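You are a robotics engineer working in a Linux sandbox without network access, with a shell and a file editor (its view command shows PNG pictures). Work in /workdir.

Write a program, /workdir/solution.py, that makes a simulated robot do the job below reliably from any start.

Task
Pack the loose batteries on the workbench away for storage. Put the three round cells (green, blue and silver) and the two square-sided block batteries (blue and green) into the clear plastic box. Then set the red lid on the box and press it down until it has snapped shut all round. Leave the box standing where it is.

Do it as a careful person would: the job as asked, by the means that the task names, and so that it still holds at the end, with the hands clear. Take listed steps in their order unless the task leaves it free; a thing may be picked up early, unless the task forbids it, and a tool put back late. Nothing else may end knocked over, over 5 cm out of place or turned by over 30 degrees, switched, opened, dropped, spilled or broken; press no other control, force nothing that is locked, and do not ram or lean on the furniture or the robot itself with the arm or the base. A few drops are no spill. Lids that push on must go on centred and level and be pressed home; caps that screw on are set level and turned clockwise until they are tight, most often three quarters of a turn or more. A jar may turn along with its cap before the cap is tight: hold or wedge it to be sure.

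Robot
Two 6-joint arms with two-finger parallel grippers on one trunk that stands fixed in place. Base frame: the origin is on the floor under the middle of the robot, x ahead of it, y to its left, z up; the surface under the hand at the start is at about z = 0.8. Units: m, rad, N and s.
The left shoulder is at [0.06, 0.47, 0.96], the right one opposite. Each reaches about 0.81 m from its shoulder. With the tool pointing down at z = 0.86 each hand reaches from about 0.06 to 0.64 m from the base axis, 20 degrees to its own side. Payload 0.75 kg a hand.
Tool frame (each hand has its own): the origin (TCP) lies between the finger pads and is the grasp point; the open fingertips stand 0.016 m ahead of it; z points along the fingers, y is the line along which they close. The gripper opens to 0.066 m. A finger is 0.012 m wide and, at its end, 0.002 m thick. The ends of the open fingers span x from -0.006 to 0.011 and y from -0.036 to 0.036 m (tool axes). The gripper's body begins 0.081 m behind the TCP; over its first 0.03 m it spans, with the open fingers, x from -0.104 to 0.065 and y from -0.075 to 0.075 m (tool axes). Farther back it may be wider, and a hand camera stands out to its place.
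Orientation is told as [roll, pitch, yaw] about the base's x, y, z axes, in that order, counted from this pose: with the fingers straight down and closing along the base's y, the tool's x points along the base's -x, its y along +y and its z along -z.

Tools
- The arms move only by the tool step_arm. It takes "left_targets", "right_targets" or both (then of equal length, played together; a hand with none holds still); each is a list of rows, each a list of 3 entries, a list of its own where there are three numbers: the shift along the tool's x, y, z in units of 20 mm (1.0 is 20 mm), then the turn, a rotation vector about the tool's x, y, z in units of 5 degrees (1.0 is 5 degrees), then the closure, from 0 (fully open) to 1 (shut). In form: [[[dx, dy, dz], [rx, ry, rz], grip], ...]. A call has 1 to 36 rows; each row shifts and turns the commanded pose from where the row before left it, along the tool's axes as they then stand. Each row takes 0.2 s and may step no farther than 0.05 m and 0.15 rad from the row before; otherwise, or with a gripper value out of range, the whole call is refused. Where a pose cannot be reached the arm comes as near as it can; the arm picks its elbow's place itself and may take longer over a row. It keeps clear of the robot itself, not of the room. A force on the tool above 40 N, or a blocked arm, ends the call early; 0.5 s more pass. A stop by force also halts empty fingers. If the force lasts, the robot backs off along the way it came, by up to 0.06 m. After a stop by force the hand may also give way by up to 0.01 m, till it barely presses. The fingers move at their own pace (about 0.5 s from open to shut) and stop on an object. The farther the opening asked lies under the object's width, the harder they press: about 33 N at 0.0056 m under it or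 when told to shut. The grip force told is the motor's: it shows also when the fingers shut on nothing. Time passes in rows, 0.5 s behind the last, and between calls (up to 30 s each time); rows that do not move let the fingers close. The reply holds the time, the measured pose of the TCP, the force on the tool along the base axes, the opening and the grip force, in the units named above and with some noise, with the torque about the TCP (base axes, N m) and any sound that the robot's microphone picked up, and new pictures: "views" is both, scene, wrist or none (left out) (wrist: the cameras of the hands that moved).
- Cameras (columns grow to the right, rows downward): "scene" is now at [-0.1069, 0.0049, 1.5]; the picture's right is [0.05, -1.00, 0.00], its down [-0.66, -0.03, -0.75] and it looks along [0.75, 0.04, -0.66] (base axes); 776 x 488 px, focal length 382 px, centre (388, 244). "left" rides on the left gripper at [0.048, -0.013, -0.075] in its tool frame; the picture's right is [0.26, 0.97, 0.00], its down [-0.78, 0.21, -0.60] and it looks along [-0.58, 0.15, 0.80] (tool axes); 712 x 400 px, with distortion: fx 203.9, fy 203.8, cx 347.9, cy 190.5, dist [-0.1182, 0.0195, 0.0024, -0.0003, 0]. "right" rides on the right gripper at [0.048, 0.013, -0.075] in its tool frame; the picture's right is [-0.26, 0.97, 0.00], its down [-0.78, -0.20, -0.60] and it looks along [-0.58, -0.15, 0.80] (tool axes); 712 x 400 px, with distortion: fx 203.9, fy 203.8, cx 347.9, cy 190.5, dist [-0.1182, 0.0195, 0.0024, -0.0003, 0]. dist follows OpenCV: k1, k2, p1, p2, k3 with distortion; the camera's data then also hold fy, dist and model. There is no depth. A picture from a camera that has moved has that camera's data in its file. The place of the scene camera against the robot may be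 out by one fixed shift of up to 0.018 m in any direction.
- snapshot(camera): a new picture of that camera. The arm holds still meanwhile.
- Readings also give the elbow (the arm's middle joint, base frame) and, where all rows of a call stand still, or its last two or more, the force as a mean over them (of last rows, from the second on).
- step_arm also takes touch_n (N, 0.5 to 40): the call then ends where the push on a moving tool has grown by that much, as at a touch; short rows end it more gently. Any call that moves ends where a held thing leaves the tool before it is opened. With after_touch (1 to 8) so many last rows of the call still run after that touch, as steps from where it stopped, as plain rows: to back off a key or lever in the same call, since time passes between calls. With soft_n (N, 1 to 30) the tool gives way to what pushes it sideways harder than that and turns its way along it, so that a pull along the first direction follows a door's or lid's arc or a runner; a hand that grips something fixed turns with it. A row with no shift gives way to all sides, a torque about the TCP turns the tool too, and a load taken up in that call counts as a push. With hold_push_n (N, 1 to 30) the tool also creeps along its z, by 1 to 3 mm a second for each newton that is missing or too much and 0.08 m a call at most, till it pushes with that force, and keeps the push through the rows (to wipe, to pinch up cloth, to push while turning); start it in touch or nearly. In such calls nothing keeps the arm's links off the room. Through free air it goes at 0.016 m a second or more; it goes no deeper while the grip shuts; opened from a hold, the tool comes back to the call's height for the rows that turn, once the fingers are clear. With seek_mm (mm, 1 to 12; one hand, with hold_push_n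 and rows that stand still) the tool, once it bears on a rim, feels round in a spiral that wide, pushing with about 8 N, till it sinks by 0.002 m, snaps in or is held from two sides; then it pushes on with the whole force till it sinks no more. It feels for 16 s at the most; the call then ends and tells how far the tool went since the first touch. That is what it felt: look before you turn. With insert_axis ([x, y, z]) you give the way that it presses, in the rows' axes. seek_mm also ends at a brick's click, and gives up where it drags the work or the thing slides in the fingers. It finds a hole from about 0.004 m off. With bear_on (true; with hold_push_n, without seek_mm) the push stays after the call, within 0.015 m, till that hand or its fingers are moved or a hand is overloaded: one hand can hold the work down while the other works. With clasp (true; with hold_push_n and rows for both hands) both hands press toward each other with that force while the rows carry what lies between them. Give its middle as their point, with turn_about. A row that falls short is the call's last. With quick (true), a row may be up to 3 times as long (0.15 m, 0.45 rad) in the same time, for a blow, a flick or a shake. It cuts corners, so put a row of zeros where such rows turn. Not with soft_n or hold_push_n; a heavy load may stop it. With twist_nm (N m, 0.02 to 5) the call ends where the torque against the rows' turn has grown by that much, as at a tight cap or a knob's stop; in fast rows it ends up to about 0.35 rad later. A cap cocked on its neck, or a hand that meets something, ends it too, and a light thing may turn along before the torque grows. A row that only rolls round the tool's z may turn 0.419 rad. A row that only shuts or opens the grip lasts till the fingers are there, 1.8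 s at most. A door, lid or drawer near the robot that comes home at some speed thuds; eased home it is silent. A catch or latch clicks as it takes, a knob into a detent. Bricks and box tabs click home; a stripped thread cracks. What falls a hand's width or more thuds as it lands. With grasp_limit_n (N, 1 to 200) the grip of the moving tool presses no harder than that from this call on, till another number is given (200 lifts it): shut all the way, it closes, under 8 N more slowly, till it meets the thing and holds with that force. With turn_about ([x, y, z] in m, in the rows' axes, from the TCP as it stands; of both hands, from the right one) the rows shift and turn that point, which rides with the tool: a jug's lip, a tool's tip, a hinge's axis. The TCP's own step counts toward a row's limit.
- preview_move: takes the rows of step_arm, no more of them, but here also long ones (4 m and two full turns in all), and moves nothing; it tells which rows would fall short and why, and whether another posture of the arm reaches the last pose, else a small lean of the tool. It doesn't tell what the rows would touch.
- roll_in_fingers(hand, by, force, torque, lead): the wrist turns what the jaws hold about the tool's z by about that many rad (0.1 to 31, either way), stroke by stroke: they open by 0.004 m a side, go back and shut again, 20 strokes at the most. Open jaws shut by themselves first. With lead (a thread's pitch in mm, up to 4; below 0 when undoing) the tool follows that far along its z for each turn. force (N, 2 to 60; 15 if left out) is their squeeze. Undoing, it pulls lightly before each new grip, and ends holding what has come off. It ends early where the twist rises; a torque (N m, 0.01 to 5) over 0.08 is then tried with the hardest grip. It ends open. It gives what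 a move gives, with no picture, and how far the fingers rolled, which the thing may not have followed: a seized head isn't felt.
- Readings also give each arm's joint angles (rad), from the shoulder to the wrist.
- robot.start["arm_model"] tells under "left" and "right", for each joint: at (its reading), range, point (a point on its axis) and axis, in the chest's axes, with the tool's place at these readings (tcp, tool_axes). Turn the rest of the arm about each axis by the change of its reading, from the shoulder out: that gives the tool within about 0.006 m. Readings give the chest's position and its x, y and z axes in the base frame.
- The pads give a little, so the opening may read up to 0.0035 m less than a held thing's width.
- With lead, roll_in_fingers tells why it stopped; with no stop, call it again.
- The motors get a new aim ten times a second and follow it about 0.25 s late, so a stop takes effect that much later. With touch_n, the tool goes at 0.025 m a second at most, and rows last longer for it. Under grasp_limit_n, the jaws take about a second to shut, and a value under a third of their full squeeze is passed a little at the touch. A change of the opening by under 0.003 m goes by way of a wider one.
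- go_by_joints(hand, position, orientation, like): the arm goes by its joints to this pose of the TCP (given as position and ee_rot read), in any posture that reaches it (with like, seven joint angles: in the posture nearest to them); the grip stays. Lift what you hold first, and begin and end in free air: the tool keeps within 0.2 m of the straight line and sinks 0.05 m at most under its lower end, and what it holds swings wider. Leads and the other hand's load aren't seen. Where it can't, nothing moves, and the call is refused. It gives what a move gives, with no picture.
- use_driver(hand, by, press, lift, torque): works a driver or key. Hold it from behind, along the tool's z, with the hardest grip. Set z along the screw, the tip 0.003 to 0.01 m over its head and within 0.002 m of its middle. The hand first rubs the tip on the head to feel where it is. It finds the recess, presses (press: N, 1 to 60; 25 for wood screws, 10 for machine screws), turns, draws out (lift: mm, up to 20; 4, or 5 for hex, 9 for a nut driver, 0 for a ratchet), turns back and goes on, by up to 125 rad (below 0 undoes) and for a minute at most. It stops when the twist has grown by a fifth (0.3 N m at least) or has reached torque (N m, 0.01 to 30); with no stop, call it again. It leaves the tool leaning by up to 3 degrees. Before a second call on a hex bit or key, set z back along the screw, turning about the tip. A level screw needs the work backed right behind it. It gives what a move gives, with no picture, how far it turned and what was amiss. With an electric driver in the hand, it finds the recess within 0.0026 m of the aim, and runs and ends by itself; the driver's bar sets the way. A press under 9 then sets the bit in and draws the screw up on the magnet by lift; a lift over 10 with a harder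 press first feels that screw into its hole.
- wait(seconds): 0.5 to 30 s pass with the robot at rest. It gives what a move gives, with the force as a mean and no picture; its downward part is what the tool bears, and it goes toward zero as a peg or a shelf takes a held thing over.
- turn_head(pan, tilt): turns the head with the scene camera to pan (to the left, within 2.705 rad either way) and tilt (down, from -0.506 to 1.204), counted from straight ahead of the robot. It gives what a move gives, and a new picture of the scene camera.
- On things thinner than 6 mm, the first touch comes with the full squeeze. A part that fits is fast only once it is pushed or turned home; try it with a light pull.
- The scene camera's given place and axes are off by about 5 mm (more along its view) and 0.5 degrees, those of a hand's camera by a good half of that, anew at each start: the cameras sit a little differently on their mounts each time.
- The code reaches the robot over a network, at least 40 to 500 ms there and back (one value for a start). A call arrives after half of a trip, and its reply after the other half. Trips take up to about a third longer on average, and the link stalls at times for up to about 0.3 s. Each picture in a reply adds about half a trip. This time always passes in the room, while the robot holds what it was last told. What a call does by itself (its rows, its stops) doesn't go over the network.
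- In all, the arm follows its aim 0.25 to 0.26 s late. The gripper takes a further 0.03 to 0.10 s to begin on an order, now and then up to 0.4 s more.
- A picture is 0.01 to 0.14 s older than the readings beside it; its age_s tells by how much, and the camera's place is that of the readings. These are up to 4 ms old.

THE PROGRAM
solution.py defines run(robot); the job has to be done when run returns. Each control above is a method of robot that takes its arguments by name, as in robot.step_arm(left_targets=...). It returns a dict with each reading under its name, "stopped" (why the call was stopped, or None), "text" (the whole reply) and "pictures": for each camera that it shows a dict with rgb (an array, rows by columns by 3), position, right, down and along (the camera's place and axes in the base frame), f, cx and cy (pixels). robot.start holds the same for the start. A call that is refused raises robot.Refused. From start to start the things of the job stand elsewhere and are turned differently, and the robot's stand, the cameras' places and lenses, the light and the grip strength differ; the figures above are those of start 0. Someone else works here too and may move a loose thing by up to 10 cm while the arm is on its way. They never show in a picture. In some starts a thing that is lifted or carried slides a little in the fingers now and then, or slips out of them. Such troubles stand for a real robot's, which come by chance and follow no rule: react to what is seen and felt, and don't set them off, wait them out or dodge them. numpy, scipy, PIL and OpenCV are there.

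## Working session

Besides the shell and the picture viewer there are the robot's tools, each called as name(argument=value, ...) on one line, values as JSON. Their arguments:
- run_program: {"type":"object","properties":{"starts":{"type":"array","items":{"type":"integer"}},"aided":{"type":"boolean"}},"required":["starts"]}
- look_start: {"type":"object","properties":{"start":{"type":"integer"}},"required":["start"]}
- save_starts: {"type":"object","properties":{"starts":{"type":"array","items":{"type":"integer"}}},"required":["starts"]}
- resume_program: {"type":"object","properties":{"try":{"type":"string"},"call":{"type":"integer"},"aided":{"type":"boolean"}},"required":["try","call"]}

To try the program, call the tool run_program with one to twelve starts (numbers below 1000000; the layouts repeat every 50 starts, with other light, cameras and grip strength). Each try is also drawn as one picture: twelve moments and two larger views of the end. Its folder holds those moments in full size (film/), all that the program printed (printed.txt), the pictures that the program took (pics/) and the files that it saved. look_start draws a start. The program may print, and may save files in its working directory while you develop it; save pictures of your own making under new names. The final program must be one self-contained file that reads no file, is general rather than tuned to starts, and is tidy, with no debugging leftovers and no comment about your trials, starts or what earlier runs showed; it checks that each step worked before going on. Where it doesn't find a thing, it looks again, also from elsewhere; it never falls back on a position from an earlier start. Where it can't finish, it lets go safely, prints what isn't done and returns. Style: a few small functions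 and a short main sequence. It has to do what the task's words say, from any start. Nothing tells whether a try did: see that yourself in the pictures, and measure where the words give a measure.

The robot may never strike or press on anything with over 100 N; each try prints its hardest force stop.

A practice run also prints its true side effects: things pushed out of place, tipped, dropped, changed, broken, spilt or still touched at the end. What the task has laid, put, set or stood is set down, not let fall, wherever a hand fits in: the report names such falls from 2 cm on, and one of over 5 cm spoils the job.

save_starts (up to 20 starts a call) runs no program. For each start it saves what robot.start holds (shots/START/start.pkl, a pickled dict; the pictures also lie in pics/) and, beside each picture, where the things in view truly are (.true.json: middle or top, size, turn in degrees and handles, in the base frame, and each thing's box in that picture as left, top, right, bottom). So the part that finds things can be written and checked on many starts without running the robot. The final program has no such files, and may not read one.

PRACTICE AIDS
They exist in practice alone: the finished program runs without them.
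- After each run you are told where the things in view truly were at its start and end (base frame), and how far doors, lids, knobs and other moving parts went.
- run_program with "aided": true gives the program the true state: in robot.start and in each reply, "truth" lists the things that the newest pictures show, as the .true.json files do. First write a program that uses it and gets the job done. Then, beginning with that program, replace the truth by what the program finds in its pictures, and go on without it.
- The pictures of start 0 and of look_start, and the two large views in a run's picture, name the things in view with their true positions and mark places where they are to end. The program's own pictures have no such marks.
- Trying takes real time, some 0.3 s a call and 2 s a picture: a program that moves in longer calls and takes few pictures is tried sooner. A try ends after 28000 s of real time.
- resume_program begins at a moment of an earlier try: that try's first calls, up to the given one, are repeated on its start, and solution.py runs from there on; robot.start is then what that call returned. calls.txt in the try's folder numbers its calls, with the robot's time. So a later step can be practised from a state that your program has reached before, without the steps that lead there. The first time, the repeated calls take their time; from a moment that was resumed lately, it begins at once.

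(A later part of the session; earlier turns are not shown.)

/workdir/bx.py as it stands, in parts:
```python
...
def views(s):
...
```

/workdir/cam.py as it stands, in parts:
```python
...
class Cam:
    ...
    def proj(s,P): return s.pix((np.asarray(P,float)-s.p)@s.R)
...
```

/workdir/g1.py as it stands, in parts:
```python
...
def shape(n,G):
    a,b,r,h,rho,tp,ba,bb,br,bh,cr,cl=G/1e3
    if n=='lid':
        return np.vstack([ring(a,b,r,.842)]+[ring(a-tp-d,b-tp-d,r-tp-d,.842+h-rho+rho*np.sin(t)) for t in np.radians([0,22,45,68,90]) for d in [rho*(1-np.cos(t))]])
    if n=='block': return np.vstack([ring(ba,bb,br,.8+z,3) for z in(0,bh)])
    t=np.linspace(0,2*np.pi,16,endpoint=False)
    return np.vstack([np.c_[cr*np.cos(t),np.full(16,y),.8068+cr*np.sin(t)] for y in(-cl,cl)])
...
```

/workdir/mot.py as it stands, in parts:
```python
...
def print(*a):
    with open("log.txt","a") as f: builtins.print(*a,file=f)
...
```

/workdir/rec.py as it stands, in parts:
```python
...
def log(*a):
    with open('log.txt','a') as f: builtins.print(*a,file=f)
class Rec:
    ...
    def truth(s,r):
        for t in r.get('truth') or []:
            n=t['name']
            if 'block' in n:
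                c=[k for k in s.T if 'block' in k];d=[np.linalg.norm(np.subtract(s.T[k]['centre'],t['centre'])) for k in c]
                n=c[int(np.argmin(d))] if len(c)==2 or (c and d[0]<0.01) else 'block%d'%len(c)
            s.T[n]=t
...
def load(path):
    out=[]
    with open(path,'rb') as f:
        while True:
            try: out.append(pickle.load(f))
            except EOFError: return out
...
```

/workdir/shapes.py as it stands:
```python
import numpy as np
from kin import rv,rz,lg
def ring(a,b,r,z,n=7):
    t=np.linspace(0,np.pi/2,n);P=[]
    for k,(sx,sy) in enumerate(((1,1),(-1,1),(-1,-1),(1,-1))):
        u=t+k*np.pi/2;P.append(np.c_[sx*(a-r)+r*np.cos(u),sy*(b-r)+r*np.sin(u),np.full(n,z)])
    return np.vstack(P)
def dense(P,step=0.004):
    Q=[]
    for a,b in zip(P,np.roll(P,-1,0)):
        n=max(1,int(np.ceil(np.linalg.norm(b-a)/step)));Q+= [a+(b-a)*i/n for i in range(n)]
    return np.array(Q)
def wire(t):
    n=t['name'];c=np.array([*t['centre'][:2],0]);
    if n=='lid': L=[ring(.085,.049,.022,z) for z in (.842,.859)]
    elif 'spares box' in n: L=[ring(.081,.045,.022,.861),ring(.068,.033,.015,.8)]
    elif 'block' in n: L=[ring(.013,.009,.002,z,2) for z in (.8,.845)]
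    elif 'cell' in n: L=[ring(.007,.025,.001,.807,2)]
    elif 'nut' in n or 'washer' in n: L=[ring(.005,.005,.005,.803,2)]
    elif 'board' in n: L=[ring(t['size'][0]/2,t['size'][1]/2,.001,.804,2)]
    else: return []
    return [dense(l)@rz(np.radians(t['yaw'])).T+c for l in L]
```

run_program(starts=[1,2,3,4,5,6,8,11,12,13,14,18], aided=true)

```text
start 1: the program ran to its end; ended at 148 s after 50 calls; force stops 0; side effects: none; picture: runs/017_start1/film.png
truly, at the start (base frame, m): green rechargeable cell middle [0.4, 0.2, 0.807], turned 0.0 degrees; clear spares box middle [0.291, 0.062, 0.83], turned 54.0 degrees; blue rechargeable cell middle [0.34, 0.2, 0.807], turned 0.0 degrees; silver rechargeable cell middle [0.28, 0.2, 0.807], turned 0.0 degrees; block battery middle [0.449, 0.159, 0.824], turned 173.0 degrees; block battery middle [0.413, -0.002, 0.824], turned -159.0 degrees; lid middle [0.31, -0.14, 0.85], turned -90.0 degrees; steel parts dish middle [0.31, -0.14, 0.821], turned -90.0 degrees; red spare board middle [0.5, 0.195, 0.804], turned -79.0 degrees; soldering iron cord middle [0.528, 0.055, 0.808]; touch stylus middle [0.581, 0.331, 0.804], turned 104.0 degrees; brass wool tip cleaner middle [0.56, -0.115, 0.814], turned -90.0 degrees; marker pen middle [0.56, 0.43, 0.809], turned -20.0 degrees; cross screwdriver middle [0.64, 0.255, 0.815], turned -6.0 degrees; black spare board middle [0.495, 0.505, 0.804], turned -116.0 degrees; circuit board with a cold joint middle [0.55, -0.23, 0.806], turned -84.0 degrees
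truly, at the end (base frame, m): green rechargeable cell middle [0.4, 0.2, 0.807], turned 0.0 degrees; clear spares box middle [0.291, 0.062, 0.83], turned 54.0 degrees; blue rechargeable cell middle [0.34, 0.2, 0.807], turned 0.0 degrees; silver rechargeable cell middle [0.28, 0.2, 0.807], turned 0.0 degrees; block battery middle [0.449, 0.159, 0.824], turned 173.0 degrees; block battery middle [0.413, -0.002, 0.824], turned -159.0 degrees; black spare board middle [0.495, 0.505, 0.804], turned -116.0 degrees; parts scale tare button middle [0.524, -0.625, 0.819], slid to -0.0 (shut 0.0, open 0.002); marker pen middle [0.56, 0.43, 0.809], turned -20.0 degrees; purple spare board middle [0.495, -0.405, 0.804], turned -113.0 degrees; pliers middle [0.581, -0.471, 0.807], turned 2.0 degrees; parts scale middle [0.61, -0.57, 0.809], turned -90.0 degrees; touch stylus middle [0.581, 0.331, 0.804], turned 104.0 degrees; stub aerial middle [0.647, 0.433, 0.804], turned 14.0 degrees; usb extender middle [0.681, 0.452, 0.804], turned -17.0 degrees; flux pen middle [0.604, -0.313, 0.807], turned -97.0 degrees
truly, parts that move: parts scale tare button slides from 0 (shut) to 2 (open) mm: -0 at the start, -0 to -0 on the way, -0 at the end; heat dial turns from -125 (shut) to 125 (open) degrees: -125 at the start, -125 to -125 on the way, -125 at the end; soldering station switch turns from -10 (shut) to 10 (open) degrees: -10 at the start, -10 to -10 on the way, -10 at the end; fume fan switch turns from -10 (shut) to 10 (open) degrees: -10 at the start, -10 to -10 on the way, -10 at the end; charger spring contact slides from 0 (shut) to 4 (open) mm: -0 at the start, -0 to -0 on the way, -0 at the end

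start 2: the program ran to its end; ended at 128 s after 49 calls; force stops 0; side effects: none; picture: runs/017_start2/film.png
truly, at the start (base frame, m): green rechargeable cell middle [0.5, 0.15, 0.807], turned 0.0 degrees; clear spares box middle [0.391, 0.015, 0.83], turned -68.0 degrees; blue rechargeable cell middle [0.44, 0.15, 0.807], turned 0.0 degrees; silver rechargeable cell middle [0.38, 0.15, 0.807], turned 0.0 degrees; block battery middle [0.503, 0.096, 0.824], turned -17.0 degrees; block battery middle [0.522, -0.025, 0.824], turned -8.0 degrees; lid middle [0.41, -0.19, 0.85], turned -90.0 degrees; steel parts dish middle [0.41, -0.19, 0.821], turned -90.0 degrees; red spare board middle [0.6, 0.145, 0.804], turned -79.0 degrees
truly, at the end (base frame, m): green rechargeable cell middle [0.5, 0.15, 0.807], turned 0.0 degrees; clear spares box middle [0.391, 0.015, 0.83], turned -68.0 degrees; blue rechargeable cell middle [0.44, 0.15, 0.807], turned 0.0 degrees; silver rechargeable cell middle [0.38, 0.15, 0.807], turned 0.0 degrees; block battery middle [0.503, 0.096, 0.824], turned -17.0 degrees; block battery middle [0.522, -0.025, 0.824], turned -8.0 degrees; purple spare board middle [0.595, -0.455, 0.804], turned -113.0 degrees; black spare board middle [0.595, 0.455, 0.804], turned -116.0 degrees; pliers middle [0.681, -0.521, 0.807], turned 2.0 degrees; lid middle [0.41, -0.19, 0.85], turned -90.0 degrees; parts scale middle [0.71, -0.62, 0.809], turned -90.0 degrees; marker pen middle [0.66, 0.38, 0.809], turned -20.0 degrees
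truly, parts that move: parts scale tare button slides from 0 (shut) to 2 (open) mm: -0 at the start, -0 to -0 on the way, -0 at the end; heat dial turns from -125 (shut) to 125 (open) degrees: -125 at the start, -125 to -125 on the way, -125 at the end; soldering station switch turns from -10 (shut) to 10 (open) degrees: -10 at the start, -10 to -10 on the way, -10 at the end

start 3: the program ran to its end; ended at 131 s after 50 calls; force stops 0; side effects: none; picture: runs/017_start3/film.png
truly, at the start (base frame, m): green rechargeable cell middle [0.4, 0.2, 0.807], turned 0.0 degrees; clear spares box middle [0.28, 0.025, 0.83], turned 4.0 degrees; blue rechargeable cell middle [0.34, 0.2, 0.807], turned 0.0 degrees; silver rechargeable cell middle [0.28, 0.2, 0.807], turned 0.0 degrees; block battery middle [0.37, 0.131, 0.824], turned -96.0 degrees; block battery middle [0.419, 0.018, 0.824], turned -156.0 degrees; lid middle [0.31, -0.14, 0.85], turned -90.0 degrees; steel parts dish middle [0.31, -0.14, 0.821], turned -90.0 degrees; soldering iron cord middle [0.528, 0.055, 0.808]; brass wool tip cleaner middle [0.56, -0.115, 0.814], turned -90.0 degrees; red spare board middle [0.5, 0.195, 0.804], turned -79.0 degrees; circuit board with a cold joint middle [0.55, -0.23, 0.806], turned -84.0 degrees; soldering iron middle [0.65, -0.035, 0.838], turned 90.0 degrees; solder reel middle [0.645, -0.115, 0.813], turned -77.0 degrees; touch stylus middle [0.581, 0.331, 0.804], turned 104.0 degrees; heat dial middle [0.63, 0.1, 0.83], turned to -125.0 degrees (shut -125.0, open 125.0)
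truly, at the end (base frame, m): green rechargeable cell middle [0.4, 0.2, 0.807], turned 0.0 degrees; clear spares box middle [0.28, 0.025, 0.83], turned 4.0 degrees; blue rechargeable cell middle [0.34, 0.2, 0.807], turned 0.0 degrees; silver rechargeable cell middle [0.28, 0.2, 0.807], turned 0.0 degrees; block battery middle [0.37, 0.131, 0.824], turned -96.0 degrees; block battery middle [0.419, 0.018, 0.824], turned -156.0 degrees; black spare board middle [0.495, 0.505, 0.804], turned -116.0 degrees; parts scale tare button middle [0.524, -0.625, 0.819], slid to -0.0 (shut 0.0, open 0.002); purple spare board middle [0.495, -0.405, 0.804], turned -113.0 degrees; pliers middle [0.581, -0.471, 0.807], turned 2.0 degrees; marker pen middle [0.56, 0.43, 0.809], turned -20.0 degrees; parts scale middle [0.61, -0.57, 0.809], turned -90.0 degrees; touch stylus middle [0.581, 0.331, 0.804], turned 104.0 degrees; stub aerial middle [0.647, 0.433, 0.804], turned 14.0 degrees; flux pen middle [0.604, -0.313, 0.807], turned -97.0 degrees; usb extender middle [0.681, 0.452, 0.804], turned -17.0 degrees
truly, parts that move: heat dial turns from -125 (shut) to 125 (open) degrees: -125 at the start, -125 to -125 on the way, -125 at the end; soldering station switch turns from -10 (shut) to 10 (open) degrees: -10 at the start, -10 to -10 on the way, -10 at the end; parts scale tare button slides from 0 (shut) to 2 (open) mm: -0 at the start, -0 to -0 on the way, -0 at the end; fume fan switch turns from -10 (shut) to 10 (open) degrees: -10 at the start, -10 to -10 on the way, -10 at the end

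start 4: the program ran to its end; ended at 143 s after 49 calls; force stops 0; side effects: none; picture: runs/017_start4/film.png
truly, at the start (base frame, m): green rechargeable cell middle [0.5, 0.2, 0.807], turned 0.0 degrees; clear spares box middle [0.411, 0.044, 0.83], turned 154.0 degrees; blue rechargeable cell middle [0.44, 0.2, 0.807], turned 0.0 degrees; silver rechargeable cell middle [0.38, 0.2, 0.807], turned 0.0 degrees; block battery middle [0.561, 0.082, 0.824], turned -128.0 degrees; block battery middle [0.554, -0.061, 0.824], turned -131.0 degrees; lid middle [0.41, -0.14, 0.85], turned -90.0 degrees; steel parts dish middle [0.41, -0.14, 0.821], turned -90.0 degrees; red spare board middle [0.6, 0.195, 0.804], turned -79.0 degrees; brass wool tip cleaner middle [0.66, -0.115, 0.814], turned -90.0 degrees; soldering iron cord middle [0.628, 0.055, 0.808]; circuit board with a cold joint middle [0.65, -0.23, 0.806], turned -84.0 degrees; touch stylus middle [0.681, 0.331, 0.804], turned 104.0 degrees; marker pen middle [0.66, 0.43, 0.809], turned -20.0 degrees; black spare board middle [0.595, 0.505, 0.804], turned -116.0 degrees; soldering iron middle [0.75, -0.035, 0.838], turned 90.0 degrees
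truly, at the end (base frame, m): green rechargeable cell middle [0.5, 0.2, 0.807], turned 0.0 degrees; clear spares box middle [0.411, 0.044, 0.83], turned 154.0 degrees; blue rechargeable cell middle [0.44, 0.2, 0.807], turned 0.0 degrees; silver rechargeable cell middle [0.38, 0.2, 0.807], turned 0.0 degrees; block battery middle [0.561, 0.082, 0.824], turned -128.0 degrees; block battery middle [0.554, -0.061, 0.824], turned -131.0 degrees; black spare board middle [0.595, 0.505, 0.804], turned -116.0 degrees; purple spare board middle [0.595, -0.405, 0.804], turned -113.0 degrees; pliers middle [0.681, -0.471, 0.807], turned 2.0 degrees; marker pen middle [0.66, 0.43, 0.809], turned -20.0 degrees; parts scale middle [0.71, -0.57, 0.809], turned -90.0 degrees
truly, parts that move: parts scale tare button slides from 0 (shut) to 2 (open) mm: -0 at the start, -0 to -0 on the way, -0 at the end; heat dial turns from -125 (shut) to 125 (open) degrees: -125 at the start, -125 to -125 on the way, -125 at the end; soldering station switch turns from -10 (shut) to 10 (open) degrees: -10 at the start, -10 to -10 on the way, -10 at the end

start 5: the program ran to its end; ended at 127 s after 50 calls; force stops 0; side effects: none; picture: runs/017_start5/film.png
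truly, at the start (base frame, m): green rechargeable cell middle [0.45, 0.15, 0.807], turned 0.0 degrees; clear spares box middle [0.317, 0.013, 0.83], turned -82.0 degrees; blue rechargeable cell middle [0.39, 0.15, 0.807], turned 0.0 degrees; silver rechargeable cell middle [0.33, 0.15, 0.807], turned 0.0 degrees; block battery middle [0.444, 0.0, 0.824], turned -56.0 degrees; block battery middle [0.418, -0.057, 0.824], turned -175.0 degrees; lid middle [0.36, -0.19, 0.85], turned -90.0 degrees; steel parts dish middle [0.36, -0.19, 0.821], turned -90.0 degrees; large nut middle [0.538, -0.14, 0.803], turned -90.0 degrees; large washer middle [0.553, -0.175, 0.801], turned -10.0 degrees; wing nut middle [0.558, -0.215, 0.807], turned -50.0 degrees; soldering iron cord middle [0.578, 0.005, 0.808]; brass wool tip cleaner middle [0.61, -0.165, 0.814], turned -90.0 degrees; circuit board with a cold joint middle [0.6, -0.28, 0.806], turned -84.0 degrees; red spare board middle [0.55, 0.145, 0.804], turned -79.0 degrees; soldering iron middle [0.7, -0.085, 0.838], turned 90.0 degrees
truly, at the end (base frame, m): green rechargeable cell middle [0.45, 0.15, 0.807], turned 0.0 degrees; clear spares box middle [0.317, 0.013, 0.83], turned -82.0 degrees; blue rechargeable cell middle [0.39, 0.15, 0.807], turned 0.0 degrees; silver rechargeable cell middle [0.33, 0.15, 0.807], turned 0.0 degrees; block battery middle [0.444, 0.0, 0.824], turned -56.0 degrees; block battery middle [0.418, -0.057, 0.824], turned -175.0 degrees; black spare board middle [0.545, 0.455, 0.804], turned -116.0 degrees; purple spare board middle [0.545, -0.455, 0.804], turned -113.0 degrees; parts scale tare button middle [0.574, -0.675, 0.819], slid to -0.0 (shut 0.0, open 0.002); pliers middle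 [0.631, -0.521, 0.807], turned 2.0 degrees; marker pen middle [0.61, 0.38, 0.809], turned -20.0 degrees; parts scale middle [0.66, -0.62, 0.809], turned -90.0 degrees; lid middle [0.36, -0.19, 0.85], turned -90.0 degrees; flux pen middle [0.654, -0.363, 0.807], turned -97.0 degrees
truly, parts that move: parts scale tare button slides from 0 (shut) to 2 (open) mm: -0 at the start, -0 to -0 on the way, -0 at the end; heat dial turns from -125 (shut) to 125 (open) degrees: -125 at the start, -125 to -125 on the way, -125 at the end; soldering station switch turns from -10 (shut) to 10 (open) degrees: -10 at the start, -10 to -10 on the way, -10 at the end; fume fan switch turns from -10 (shut) to 10 (open) degrees: -10 at the start, -10 to -10 on the way, -10 at the end

start 6: the program ran to its end; ended at 120 s after 49 calls; force stops 0; side effects: none; picture: runs/017_start6/film.png
truly, at the start (base frame, m): green rechargeable cell middle [0.5, 0.15, 0.807], turned 0.0 degrees; clear spares box middle [0.37, 0.012, 0.83], turned -81.0 degrees; blue rechargeable cell middle [0.44, 0.15, 0.807], turned 0.0 degrees; silver rechargeable cell middle [0.38, 0.15, 0.807], turned 0.0 degrees; block battery middle [0.453, 0.0, 0.824], turned -102.0 degrees; block battery middle [0.557, -0.126, 0.824], turned -27.0 degrees; lid middle [0.41, -0.19, 0.85], turned -90.0 degrees; steel parts dish middle [0.41, -0.19, 0.821], turned -90.0 degrees; red spare board middle [0.6, 0.145, 0.804], turned -79.0 degrees; soldering iron cord middle [0.628, 0.005, 0.808]; brass wool tip cleaner middle [0.66, -0.165, 0.814], turned -90.0 degrees; touch stylus middle [0.681, 0.281, 0.804], turned 104.0 degrees; black spare board middle [0.595, 0.455, 0.804], turned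 -116.0 degrees; marker pen middle [0.66, 0.38, 0.809], turned -20.0 degrees; circuit board with a cold joint middle [0.65, -0.28, 0.806], turned -84.0 degrees; cross screwdriver middle [0.74, 0.205, 0.815], turned -6.0 degrees
truly, at the end (base frame, m): green rechargeable cell middle [0.5, 0.15, 0.807], turned 0.0 degrees; clear spares box middle [0.37, 0.012, 0.83], turned -81.0 degrees; blue rechargeable cell middle [0.44, 0.15, 0.807], turned 0.0 degrees; silver rechargeable cell middle [0.38, 0.15, 0.807], turned 0.0 degrees; block battery middle [0.453, 0.0, 0.824], turned -102.0 degrees; block battery middle [0.557, -0.126, 0.824], turned -27.0 degrees; purple spare board middle [0.595, -0.455, 0.804], turned -113.0 degrees; black spare board middle [0.595, 0.455, 0.804], turned -116.0 degrees; parts scale tare button middle [0.624, -0.675, 0.819], slid to -0.0 (shut 0.0, open 0.002); pliers middle [0.681, -0.521, 0.807], turned 2.0 degrees; lid middle [0.41, -0.19, 0.85], turned -90.0 degrees; marker pen middle [0.66, 0.38, 0.809], turned -20.0 degrees; parts scale middle [0.71, -0.62, 0.809], turned -90.0 degrees
truly, parts that move: parts scale tare button slides from 0 (shut) to 2 (open) mm: -0 at the start, -0 to -0 on the way, -0 at the end; soldering station switch turns from -10 (shut) to 10 (open) degrees: -10 at the start, -10 to -10 on the way, -10 at the end; heat dial turns from -125 (shut) to 125 (open) degrees: -125 at the start, -125 to -125 on the way, -125 at the end

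start 8: the program ran to its end; ended at 131 s after 49 calls; force stops 0; side effects: none; picture: runs/017_start8/film.png
truly, at the start (base frame, m): green rechargeable cell middle [0.5, 0.1, 0.807], turned 0.0 degrees; clear spares box middle [0.39, -0.05, 0.83], turned -90.0 degrees; blue rechargeable cell middle [0.44, 0.1, 0.807], turned 0.0 degrees; silver rechargeable cell middle [0.38, 0.1, 0.807], turned 0.0 degrees; block battery middle [0.49, -0.032, 0.824], turned 47.0 degrees; block battery middle [0.527, -0.235, 0.824], turned -71.0 degrees; lid middle [0.41, -0.24, 0.85], turned -90.0 degrees; steel parts dish middle [0.41, -0.24, 0.821], turned -90.0 degrees; black spare board middle [0.595, 0.405, 0.804], turned -116.0 degrees
truly, at the end (base frame, m): green rechargeable cell middle [0.5, 0.1, 0.807], turned 0.0 degrees; clear spares box middle [0.39, -0.05, 0.83], turned -90.0 degrees; blue rechargeable cell middle [0.44, 0.1, 0.807], turned 0.0 degrees; silver rechargeable cell middle [0.38, 0.1, 0.807], turned 0.0 degrees; block battery middle [0.49, -0.032, 0.824], turned 47.0 degrees; block battery middle [0.527, -0.235, 0.824], turned -71.0 degrees; purple spare board middle [0.595, -0.505, 0.804], turned -113.0 degrees; black spare board middle [0.595, 0.405, 0.804], turned -116.0 degrees; lid middle [0.41, -0.24, 0.85], turned -90.0 degrees; parts scale tare button middle [0.624, -0.725, 0.819], slid to -0.0 (shut 0.0, open 0.002); pliers middle [0.681, -0.572, 0.807], turned 2.0 degrees; steel parts dish middle [0.41, -0.24, 0.821], turned -90.0 degrees
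truly, parts that move: parts scale tare button slides from 0 (shut) to 2 (open) mm: -0 at the start, -0 to -0 on the way, -0 at the end; heat dial turns from -125 (shut) to 125 (open) degrees: -125 at the start, -125 to -125 on the way, -125 at the end; soldering station switch turns from -10 (shut) to 10 (open) degrees: -10 at the start, -10 to -10 on the way, -10 at the end; fume fan switch turns from -10 (shut) to 10 (open) degrees: -10 at the start, -10 to -10 on the way, -10 at the end

start 11: the program ran to its end; ended at 130 s after 51 calls; force stops 0; side effects: none; picture: runs/017_start11/film.png
truly, at the start (base frame, m): green rechargeable cell middle [0.4, 0.2, 0.807], turned 0.0 degrees; clear spares box middle [0.322, 0.068, 0.83], turned 90.0 degrees; blue rechargeable cell middle [0.34, 0.2, 0.807], turned 0.0 degrees; silver rechargeable cell middle [0.28, 0.2, 0.807], turned 0.0 degrees; block battery middle [0.461, 0.194, 0.824], turned -19.0 degrees; block battery middle [0.437, 0.024, 0.824], turned -83.0 degrees; lid middle [0.31, -0.14, 0.85], turned -90.0 degrees; steel parts dish middle [0.31, -0.14, 0.821], turned -90.0 degrees; soldering iron cord middle [0.528, 0.055, 0.808]; brass wool tip cleaner middle [0.56, -0.115, 0.814], turned -90.0 degrees; red spare board middle [0.5, 0.195, 0.804], turned -79.0 degrees; soldering iron middle [0.65, -0.035, 0.838], turned 90.0 degrees; circuit board with a cold joint middle [0.55, -0.23, 0.806], turned -84.0 degrees; heat dial middle [0.63, 0.1, 0.83], turned to -125.0 degrees (shut -125.0, open 125.0); touch stylus middle [0.581, 0.331, 0.804], turned 104.0 degrees; solder reel middle [0.645, -0.115, 0.813], turned -77.0 degrees
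truly, at the end (base frame, m): green rechargeable cell middle [0.4, 0.2, 0.807], turned 0.0 degrees; clear spares box middle [0.322, 0.068, 0.83], turned 90.0 degrees; blue rechargeable cell middle [0.34, 0.2, 0.807], turned 0.0 degrees; silver rechargeable cell middle [0.28, 0.2, 0.807], turned 0.0 degrees; block battery middle [0.461, 0.194, 0.824], turned -19.0 degrees; block battery middle [0.437, 0.024, 0.824], turned -83.0 degrees; black spare board middle [0.495, 0.505, 0.804], turned -116.0 degrees; parts scale tare button middle [0.524, -0.625, 0.819], slid to -0.0 (shut 0.0, open 0.002); purple spare board middle [0.495, -0.405, 0.804], turned -113.0 degrees; marker pen middle [0.56, 0.43, 0.809], turned -20.0 degrees; pliers middle [0.581, -0.471, 0.807], turned 2.0 degrees; parts scale middle [0.61, -0.57, 0.809], turned -90.0 degrees; touch stylus middle [0.581, 0.331, 0.804], turned 104.0 degrees; stub aerial middle [0.647, 0.433, 0.804], turned 14.0 degrees; usb extender middle [0.681, 0.452, 0.804], turned -17.0 degrees; flux pen middle [0.604, -0.313, 0.807], turned -97.0 degrees
truly, parts that move: heat dial turns from -125 (shut) to 125 (open) degrees: -125 at the start, -125 to -125 on the way, -125 at the end; parts scale tare button slides from 0 (shut) to 2 (open) mm: -0 at the start, -0 to -0 on the way, -0 at the end; soldering station switch turns from -10 (shut) to 10 (open) degrees: -10 at the start, -10 to -10 on the way, -10 at the end; fume fan switch turns from -10 (shut) to 10 (open) degrees: -10 at the start, -10 to -10 on the way, -10 at the end

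start 12: the program ran to its end; ended at 121 s after 49 calls; force stops 0; side effects: none; picture: runs/017_start12/film.png
truly, at the start (base frame, m): green rechargeable cell middle [0.5, 0.15, 0.807], turned 0.0 degrees; clear spares box middle [0.39, 0.0, 0.83], turned -90.0 degrees; blue rechargeable cell middle [0.44, 0.15, 0.807], turned 0.0 degrees; silver rechargeable cell middle [0.38, 0.15, 0.807], turned 0.0 degrees; block battery middle [0.531, 0.031, 0.824], turned 138.0 degrees; block battery middle [0.473, 0.032, 0.824], turned 92.0 degrees; lid middle [0.41, -0.19, 0.85], turned -90.0 degrees; steel parts dish middle [0.41, -0.19, 0.821], turned -90.0 degrees; soldering iron cord middle [0.628, 0.005, 0.808]; red spare board middle [0.6, 0.145, 0.804], turned -79.0 degrees
truly, at the end (base frame, m): green rechargeable cell middle [0.5, 0.15, 0.807], turned 0.0 degrees; clear spares box middle [0.39, 0.0, 0.83], turned -90.0 degrees; blue rechargeable cell middle [0.44, 0.15, 0.807], turned 0.0 degrees; silver rechargeable cell middle [0.38, 0.15, 0.807], turned 0.0 degrees; block battery middle [0.531, 0.031, 0.824], turned 138.0 degrees; block battery middle [0.473, 0.032, 0.824], turned 92.0 degrees; black spare board middle [0.595, 0.455, 0.804], turned -116.0 degrees; purple spare board middle [0.595, -0.455, 0.804], turned -113.0 degrees; pliers middle [0.681, -0.522, 0.807], turned 2.0 degrees; lid middle [0.41, -0.19, 0.85], turned -90.0 degrees; marker pen middle [0.66, 0.38, 0.809], turned -20.0 degrees; parts scale middle [0.71, -0.62, 0.809], turned -90.0 degrees
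truly, parts that move: heat dial turns from -125 (shut) to 125 (open) degrees: -125 at the start, -125 to -125 on the way, -125 at the end; soldering station switch turns from -10 (shut) to 10 (open) degrees: -10 at the start, -10 to -10 on the way, -10 at the end

start 13: the program ran to its end; ended at 127 s after 49 calls; force stops 0; side effects: none; picture: runs/017_start13/film.png
truly, at the start (base frame, m): green rechargeable cell middle [0.45, 0.1, 0.807], turned 0.0 degrees; clear spares box middle [0.327, -0.036, 0.83], turned 109.0 degrees; blue rechargeable cell middle [0.39, 0.1, 0.807], turned 0.0 degrees; silver rechargeable cell middle [0.33, 0.1, 0.807], turned 0.0 degrees; block battery middle [0.51, 0.066, 0.824], turned 113.0 degrees; block battery middle [0.494, -0.23, 0.824], turned 77.0 degrees; lid middle [0.36, -0.24, 0.85], turned -90.0 degrees; steel parts dish middle [0.36, -0.24, 0.821], turned -90.0 degrees; red spare board middle [0.55, 0.095, 0.804], turned -79.0 degrees; soldering iron cord middle [0.578, -0.045, 0.808]; brass wool tip cleaner middle [0.61, -0.215, 0.814], turned -90.0 degrees; touch stylus middle [0.631, 0.231, 0.804], turned 104.0 degrees; circuit board with a cold joint middle [0.6, -0.33, 0.806], turned -84.0 degrees; cross screwdriver middle [0.69, 0.155, 0.815], turned -6.0 degrees; soldering iron middle [0.7, -0.135, 0.838], turned 90.0 degrees; soldering station switch middle [0.684, 0.038, 0.827], turned to -10.0 degrees (shut -10.0, open 10.0)
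truly, at the end (base frame, m): green rechargeable cell middle [0.45, 0.1, 0.807], turned 0.0 degrees; clear spares box middle [0.327, -0.036, 0.83], turned 109.0 degrees; blue rechargeable cell middle [0.39, 0.1, 0.807], turned 0.0 degrees; silver rechargeable cell middle [0.33, 0.1, 0.807], turned 0.0 degrees; block battery middle [0.51, 0.066, 0.824], turned 113.0 degrees; block battery middle [0.494, -0.23, 0.824], turned 77.0 degrees; purple spare board middle [0.545, -0.505, 0.804], turned -113.0 degrees; black spare board middle [0.545, 0.405, 0.804], turned -116.0 degrees; pliers middle [0.631, -0.571, 0.807], turned 2.0 degrees; lid middle [0.36, -0.24, 0.85], turned -90.0 degrees; steel parts dish middle [0.36, -0.24, 0.821], turned -90.0 degrees; parts scale middle [0.66, -0.67, 0.809], turned -90.0 degrees; marker pen middle [0.61, 0.33, 0.809], turned -20.0 degrees; circuit board with a cold joint middle [0.6, -0.33, 0.806], turned -84.0 degrees; flux pen middle [0.654, -0.413, 0.807], turned -97.0 degrees; wing nut middle [0.558, -0.265, 0.807], turned -50.0 degrees
truly, parts that move: soldering station switch turns from -10 (shut) to 10 (open) degrees: -10 at the start, -10 to -10 on the way, -10 at the end; heat dial turns from -125 (shut) to 125 (open) degrees: -125 at the start, -125 to -125 on the way, -125 at the end; parts scale tare button slides from 0 (shut) to 2 (open) mm: -0 at the start, -0 to -0 on the way, -0 at the end; fume fan switch turns from -10 (shut) to 10 (open) degrees: -10 at the start, -10 to -10 on the way, -10 at the end

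start 14: the program ran to its end; ended at 147 s after 50 calls; force stops 0; side effects: none; picture: runs/017_start14/film.png
truly, at the start (base frame, m): green rechargeable cell middle [0.45, 0.2, 0.807], turned 0.0 degrees; clear spares box middle [0.343, 0.093, 0.83], turned 171.0 degrees; blue rechargeable cell middle [0.39, 0.2, 0.807], turned 0.0 degrees; silver rechargeable cell middle [0.33, 0.2, 0.807], turned 0.0 degrees; block battery middle [0.514, 0.069, 0.824], turned 172.0 degrees; block battery middle [0.467, 0.108, 0.824], turned -146.0 degrees; lid middle [0.36, -0.14, 0.85], turned -90.0 degrees; steel parts dish middle [0.36, -0.14, 0.821], turned -90.0 degrees; soldering iron cord middle [0.578, 0.055, 0.808]; brass wool tip cleaner middle [0.61, -0.115, 0.814], turned -90.0 degrees; red spare board middle [0.55, 0.195, 0.804], turned -79.0 degrees; circuit board with a cold joint middle [0.6, -0.23, 0.806], turned -84.0 degrees; soldering iron middle [0.7, -0.035, 0.838], turned 90.0 degrees
truly, at the end (base frame, m): green rechargeable cell middle [0.45, 0.2, 0.807], turned 0.0 degrees; clear spares box middle [0.343, 0.093, 0.83], turned 171.0 degrees; blue rechargeable cell middle [0.39, 0.2, 0.807], turned 0.0 degrees; silver rechargeable cell middle [0.33, 0.2, 0.807], turned 0.0 degrees; block battery middle [0.514, 0.069, 0.824], turned 172.0 degrees; block battery middle [0.467, 0.108, 0.824], turned -146.0 degrees; black spare board middle [0.545, 0.505, 0.804], turned -116.0 degrees; parts scale tare button middle [0.574, -0.625, 0.819], slid to -0.0 (shut 0.0, open 0.002); purple spare board middle [0.545, -0.405, 0.804], turned -113.0 degrees; marker pen middle [0.61, 0.43, 0.809], turned -20.0 degrees; pliers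 middle [0.631, -0.471, 0.807], turned 2.0 degrees; parts scale middle [0.66, -0.57, 0.809], turned -90.0 degrees; touch stylus middle [0.631, 0.331, 0.804], turned 104.0 degrees; stub aerial middle [0.697, 0.433, 0.804], turned 14.0 degrees
truly, parts that move: parts scale tare button slides from 0 (shut) to 2 (open) mm: -0 at the start, -0 to -0 on the way, -0 at the end; heat dial turns from -125 (shut) to 125 (open) degrees: -125 at the start, -125 to -125 on the way, -125 at the end; soldering station switch turns from -10 (shut) to 10 (open) degrees: -10 at the start, -10 to -10 on the way, -10 at the end; fume fan switch turns from -10 (shut) to 10 (open) degrees: -10 at the start, -10 to -10 on the way, -10 at the end

start 18: the program ran to its end; ended at 133 s after 51 calls; force stops 0; side effects: none; picture: runs/017_start18/film.png
truly, at the start (base frame, m): green rechargeable cell middle [0.4, 0.2, 0.807], turned 0.0 degrees; clear spares box middle [0.287, 0.042, 0.83], turned -2.0 degrees; blue rechargeable cell middle [0.34, 0.2, 0.807], turned 0.0 degrees; silver rechargeable cell middle [0.28, 0.2, 0.807], turned 0.0 degrees; block battery middle [0.46, 0.021, 0.824], turned -26.0 degrees; block battery middle [0.463, -0.042, 0.824], turned 139.0 degrees; lid middle [0.31, -0.14, 0.85], turned -90.0 degrees; steel parts dish middle [0.31, -0.14, 0.821], turned -90.0 degrees; red spare board middle [0.5, 0.195, 0.804], turned -79.0 degrees; soldering iron cord middle [0.528, 0.055, 0.808]; touch stylus middle [0.581, 0.331, 0.804], turned 104.0 degrees; brass wool tip cleaner middle [0.56, -0.115, 0.814], turned -90.0 degrees; cross screwdriver middle [0.64, 0.255, 0.815], turned -6.0 degrees; heat dial middle [0.63, 0.1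, 0.83], turned to -125.0 degrees (shut -125.0, open 125.0); marker pen middle [0.56, 0.43, 0.809], turned -20.0 degrees; circuit board with a cold joint middle [0.55, -0.23, 0.806], turned -84.0 degrees
truly, at the end (base frame, m): green rechargeable cell middle [0.4, 0.2, 0.807], turned 0.0 degrees; clear spares box middle [0.287, 0.042, 0.83], turned -2.0 degrees; blue rechargeable cell middle [0.34, 0.2, 0.807], turned 0.0 degrees; silver rechargeable cell middle [0.28, 0.2, 0.807], turned 0.0 degrees; block battery middle [0.46, 0.021, 0.824], turned -26.0 degrees; block battery middle [0.463, -0.042, 0.824], turned 139.0 degrees; black spare board middle [0.495, 0.505, 0.804], turned -116.0 degrees; parts scale tare button middle [0.524, -0.625, 0.819], slid to -0.0 (shut 0.0, open 0.002); purple spare board middle [0.495, -0.405, 0.804], turned -113.0 degrees; marker pen middle [0.56, 0.43, 0.809], turned -20.0 degrees; pliers middle [0.581, -0.471, 0.807], turned 2.0 degrees; parts scale middle [0.61, -0.57, 0.809], turned -90.0 degrees; touch stylus middle [0.581, 0.331, 0.804], turned 104.0 degrees; stub aerial middle [0.647, 0.433, 0.804], turned 14.0 degrees; usb extender middle [0.681, 0.452, 0.804], turned -17.0 degrees; flux pen middle [0.604, -0.313, 0.807], turned -97.0 degrees
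truly, parts that move: heat dial turns from -125 (shut) to 125 (open) degrees: -125 at the start, -125 to -125 on the way, -125 at the end; parts scale tare button slides from 0 (shut) to 2 (open) mm: -0 at the start, -0 to -0 on the way, -0 at the end; soldering station switch turns from -10 (shut) to 10 (open) degrees: -10 at the start, -10 to -10 on the way, -10 at the end
```

```bash
cd /workdir && python3 - <<'E'
from rec import load
import cv2,numpy as np,glob
L=load('runs/017_start3/log.pkl');print([l['cam'][0] for l in L])
ims=[cv2.resize(l['pic']['rgb'][:330,:,::-1],None,fx=.6,fy=.6,interpolation=cv2.INTER_AREA) for l in L if l['cam']!='scene']
ims=ims[:8]+ims[9:17]
cv2.imwrite('v/a.png',np.vstack([np.hstack(ims[i:i+4]) for i in range(0,16,4)]))
for f in sorted(glob.glob('runs/017*/log.pkl')):
    L=load(f);print(f[14:16],[(L[i]['pic']['f'].__round__(),np.round(L[i]['pic'].get('dist',[0,0])[:2],3).tolist(),L[i]['pic']['rgb'].shape[:2]) for i in(0,2,11)])
E
grep -h '!' runs/017*/log.txt | cut -c1-200 | head -5
```

```text
['s', 's', 'l', 'l', 'l', 'l', 'l', 'l', 'l', 'l', 'l', 'r', 'r', 'r', 'r', 'r', 'r', 'r', 'r', 'r', 's']
1/ [(337, [0, 0], (488, 776)), (204, [-0.118, 0.02], (400, 712)), (204, [-0.118, 0.02], (400, 712))]
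11 [(364, [0, 0], (488, 776)), (204, [-0.118, 0.02], (400, 712)), (204, [-0.118, 0.02], (400, 712))]
12 [(331, [0, 0], (488, 776)), (204, [-0.118, 0.02], (400, 712)), (204, [-0.118, 0.02], (400, 712))]
13 [(358, [0, 0], (488, 776)), (204, [-0.118, 0.02], (400, 712)), (204, [-0.118, 0.02], (400, 712))]
14 [(355, [0, 0], (488, 776)), (204, [-0.118, 0.02], (400, 712)), (204, [-0.118, 0.02], (400, 712))]
18 [(301, [0, 0], (488, 776)), (204, [-0.118, 0.02], (400, 712)), (204, [-0.118, 0.02], (400, 712))]
2/ [(357, [0, 0], (488, 776)), (204, [-0.118, 0.02], (400, 712)), (204, [-0.118, 0.02], (400, 712))]
3/ [(329, [0, 0], (488, 776)), (204, [-0.118, 0.02], (400, 712)), (204, [-0.118, 0.02], (400, 712))]
4/ [(310, [0, 0], (488, 776)), (204, [-0.118, 0.02], (400, 712)), (204, [-0.118, 0.02], (400, 712))]
5/ [(388, [0, 0], (488, 776)), (204, [-0.118, 0.02], (400, 712)), (204, [-0.118, 0.02], (400, 712))]
6/ [(387, [0, 0], (488, 776)), (204, [-0.118, 0.02], (400, 712)), (204, [-0.118, 0.02], (400, 712))]
8/ [(380, [0, 0], (488, 776)), (204, [-0.118, 0.02], (400, 712)), (204, [-0.118, 0.02], (400, 712))]
```

View /workdir/v/a.png

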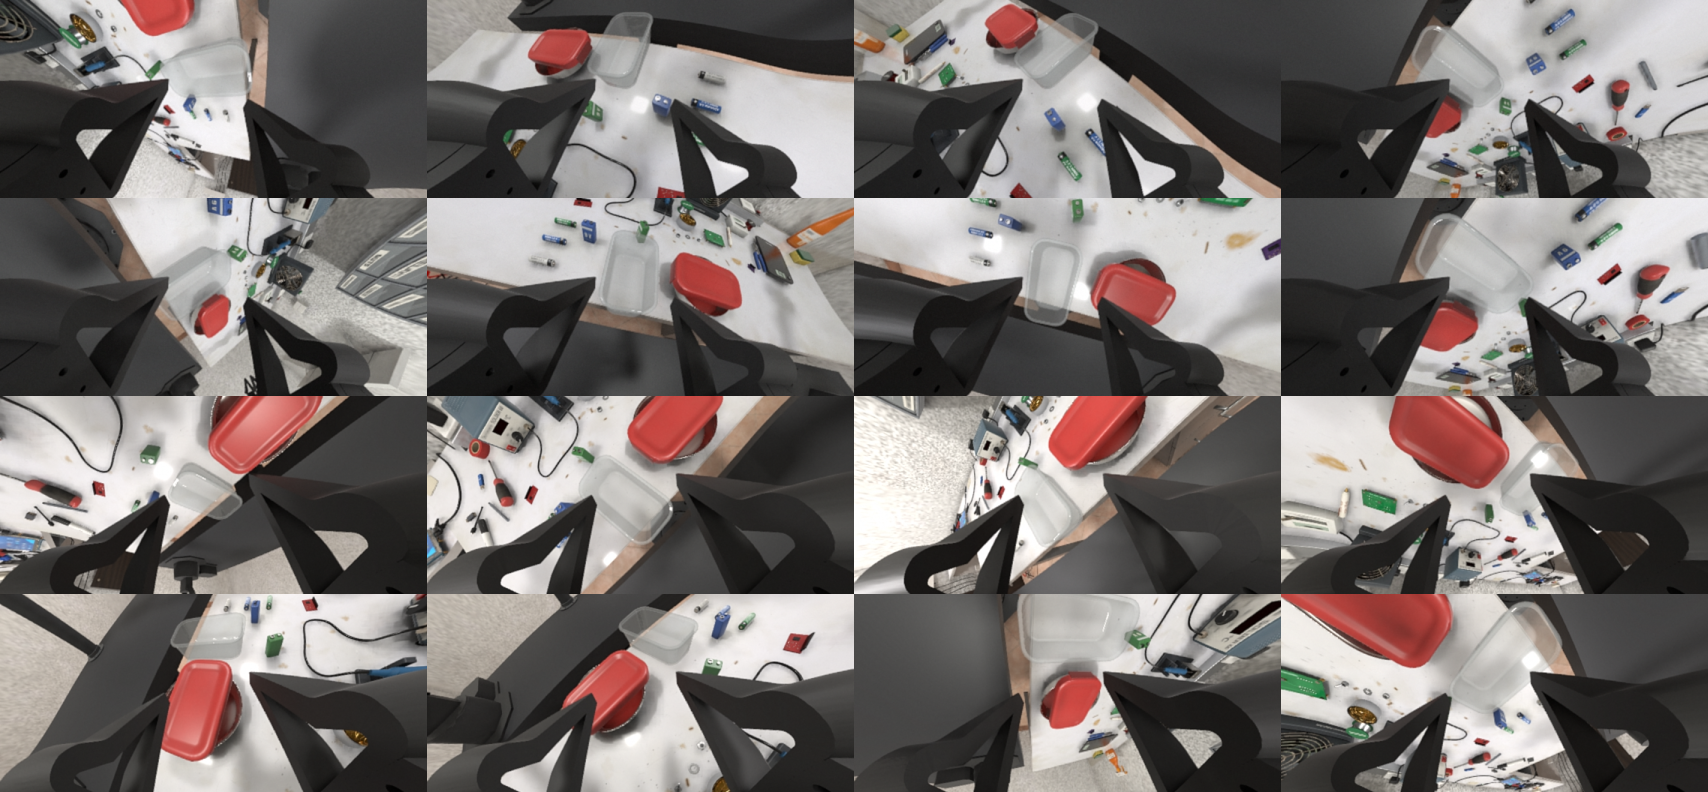

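```bash
cd /workdir && python3 - <<'E'
from bx import *
rows=[]
for s in(0,1,4):
    V=views(s);T=truth(s);ims=[]
    for n,k in(('silver',6),('blue r',2),('green r',2),('block',2)):
      for t in [t for t in T if n in t['name']]:
        c=np.array(t['centre']);W=[]
        for v in V:
            u=v.proj(c);X=(c-v.p)@v.R
            if X[2]>np.hypot(*X[:2])*.7 and 30<u[0]<680 and 30<u[1]<370 and v.fm[int(u[1])-20:int(u[1])+20,int(u[0])-20:int(u[0])+20].max()==0: W.append((X[2],u,v))
        W.sort(key=lambda w:w[0])
        for i in np.linspace(0,len(W)*.7,k).astype(int):
            z,u,v=W[i];kk=120/(.07*204/z)
            ims.append(np.clip(cv2.warpAffine(v.C['rgb'][...,::-1].copy(),np.array([[kk,0,60-kk*u[0]],[0,kk,60-kk*u[1]]]),(120,120),flags=cv2.INTER_CUBIC)*1.2,0,255).astype(np.uint8))
    rows.append(np.hstack(ims))
cv2.imwrite('v/a.png',np.vstack(rows))
E
```

```text
(no output)
```

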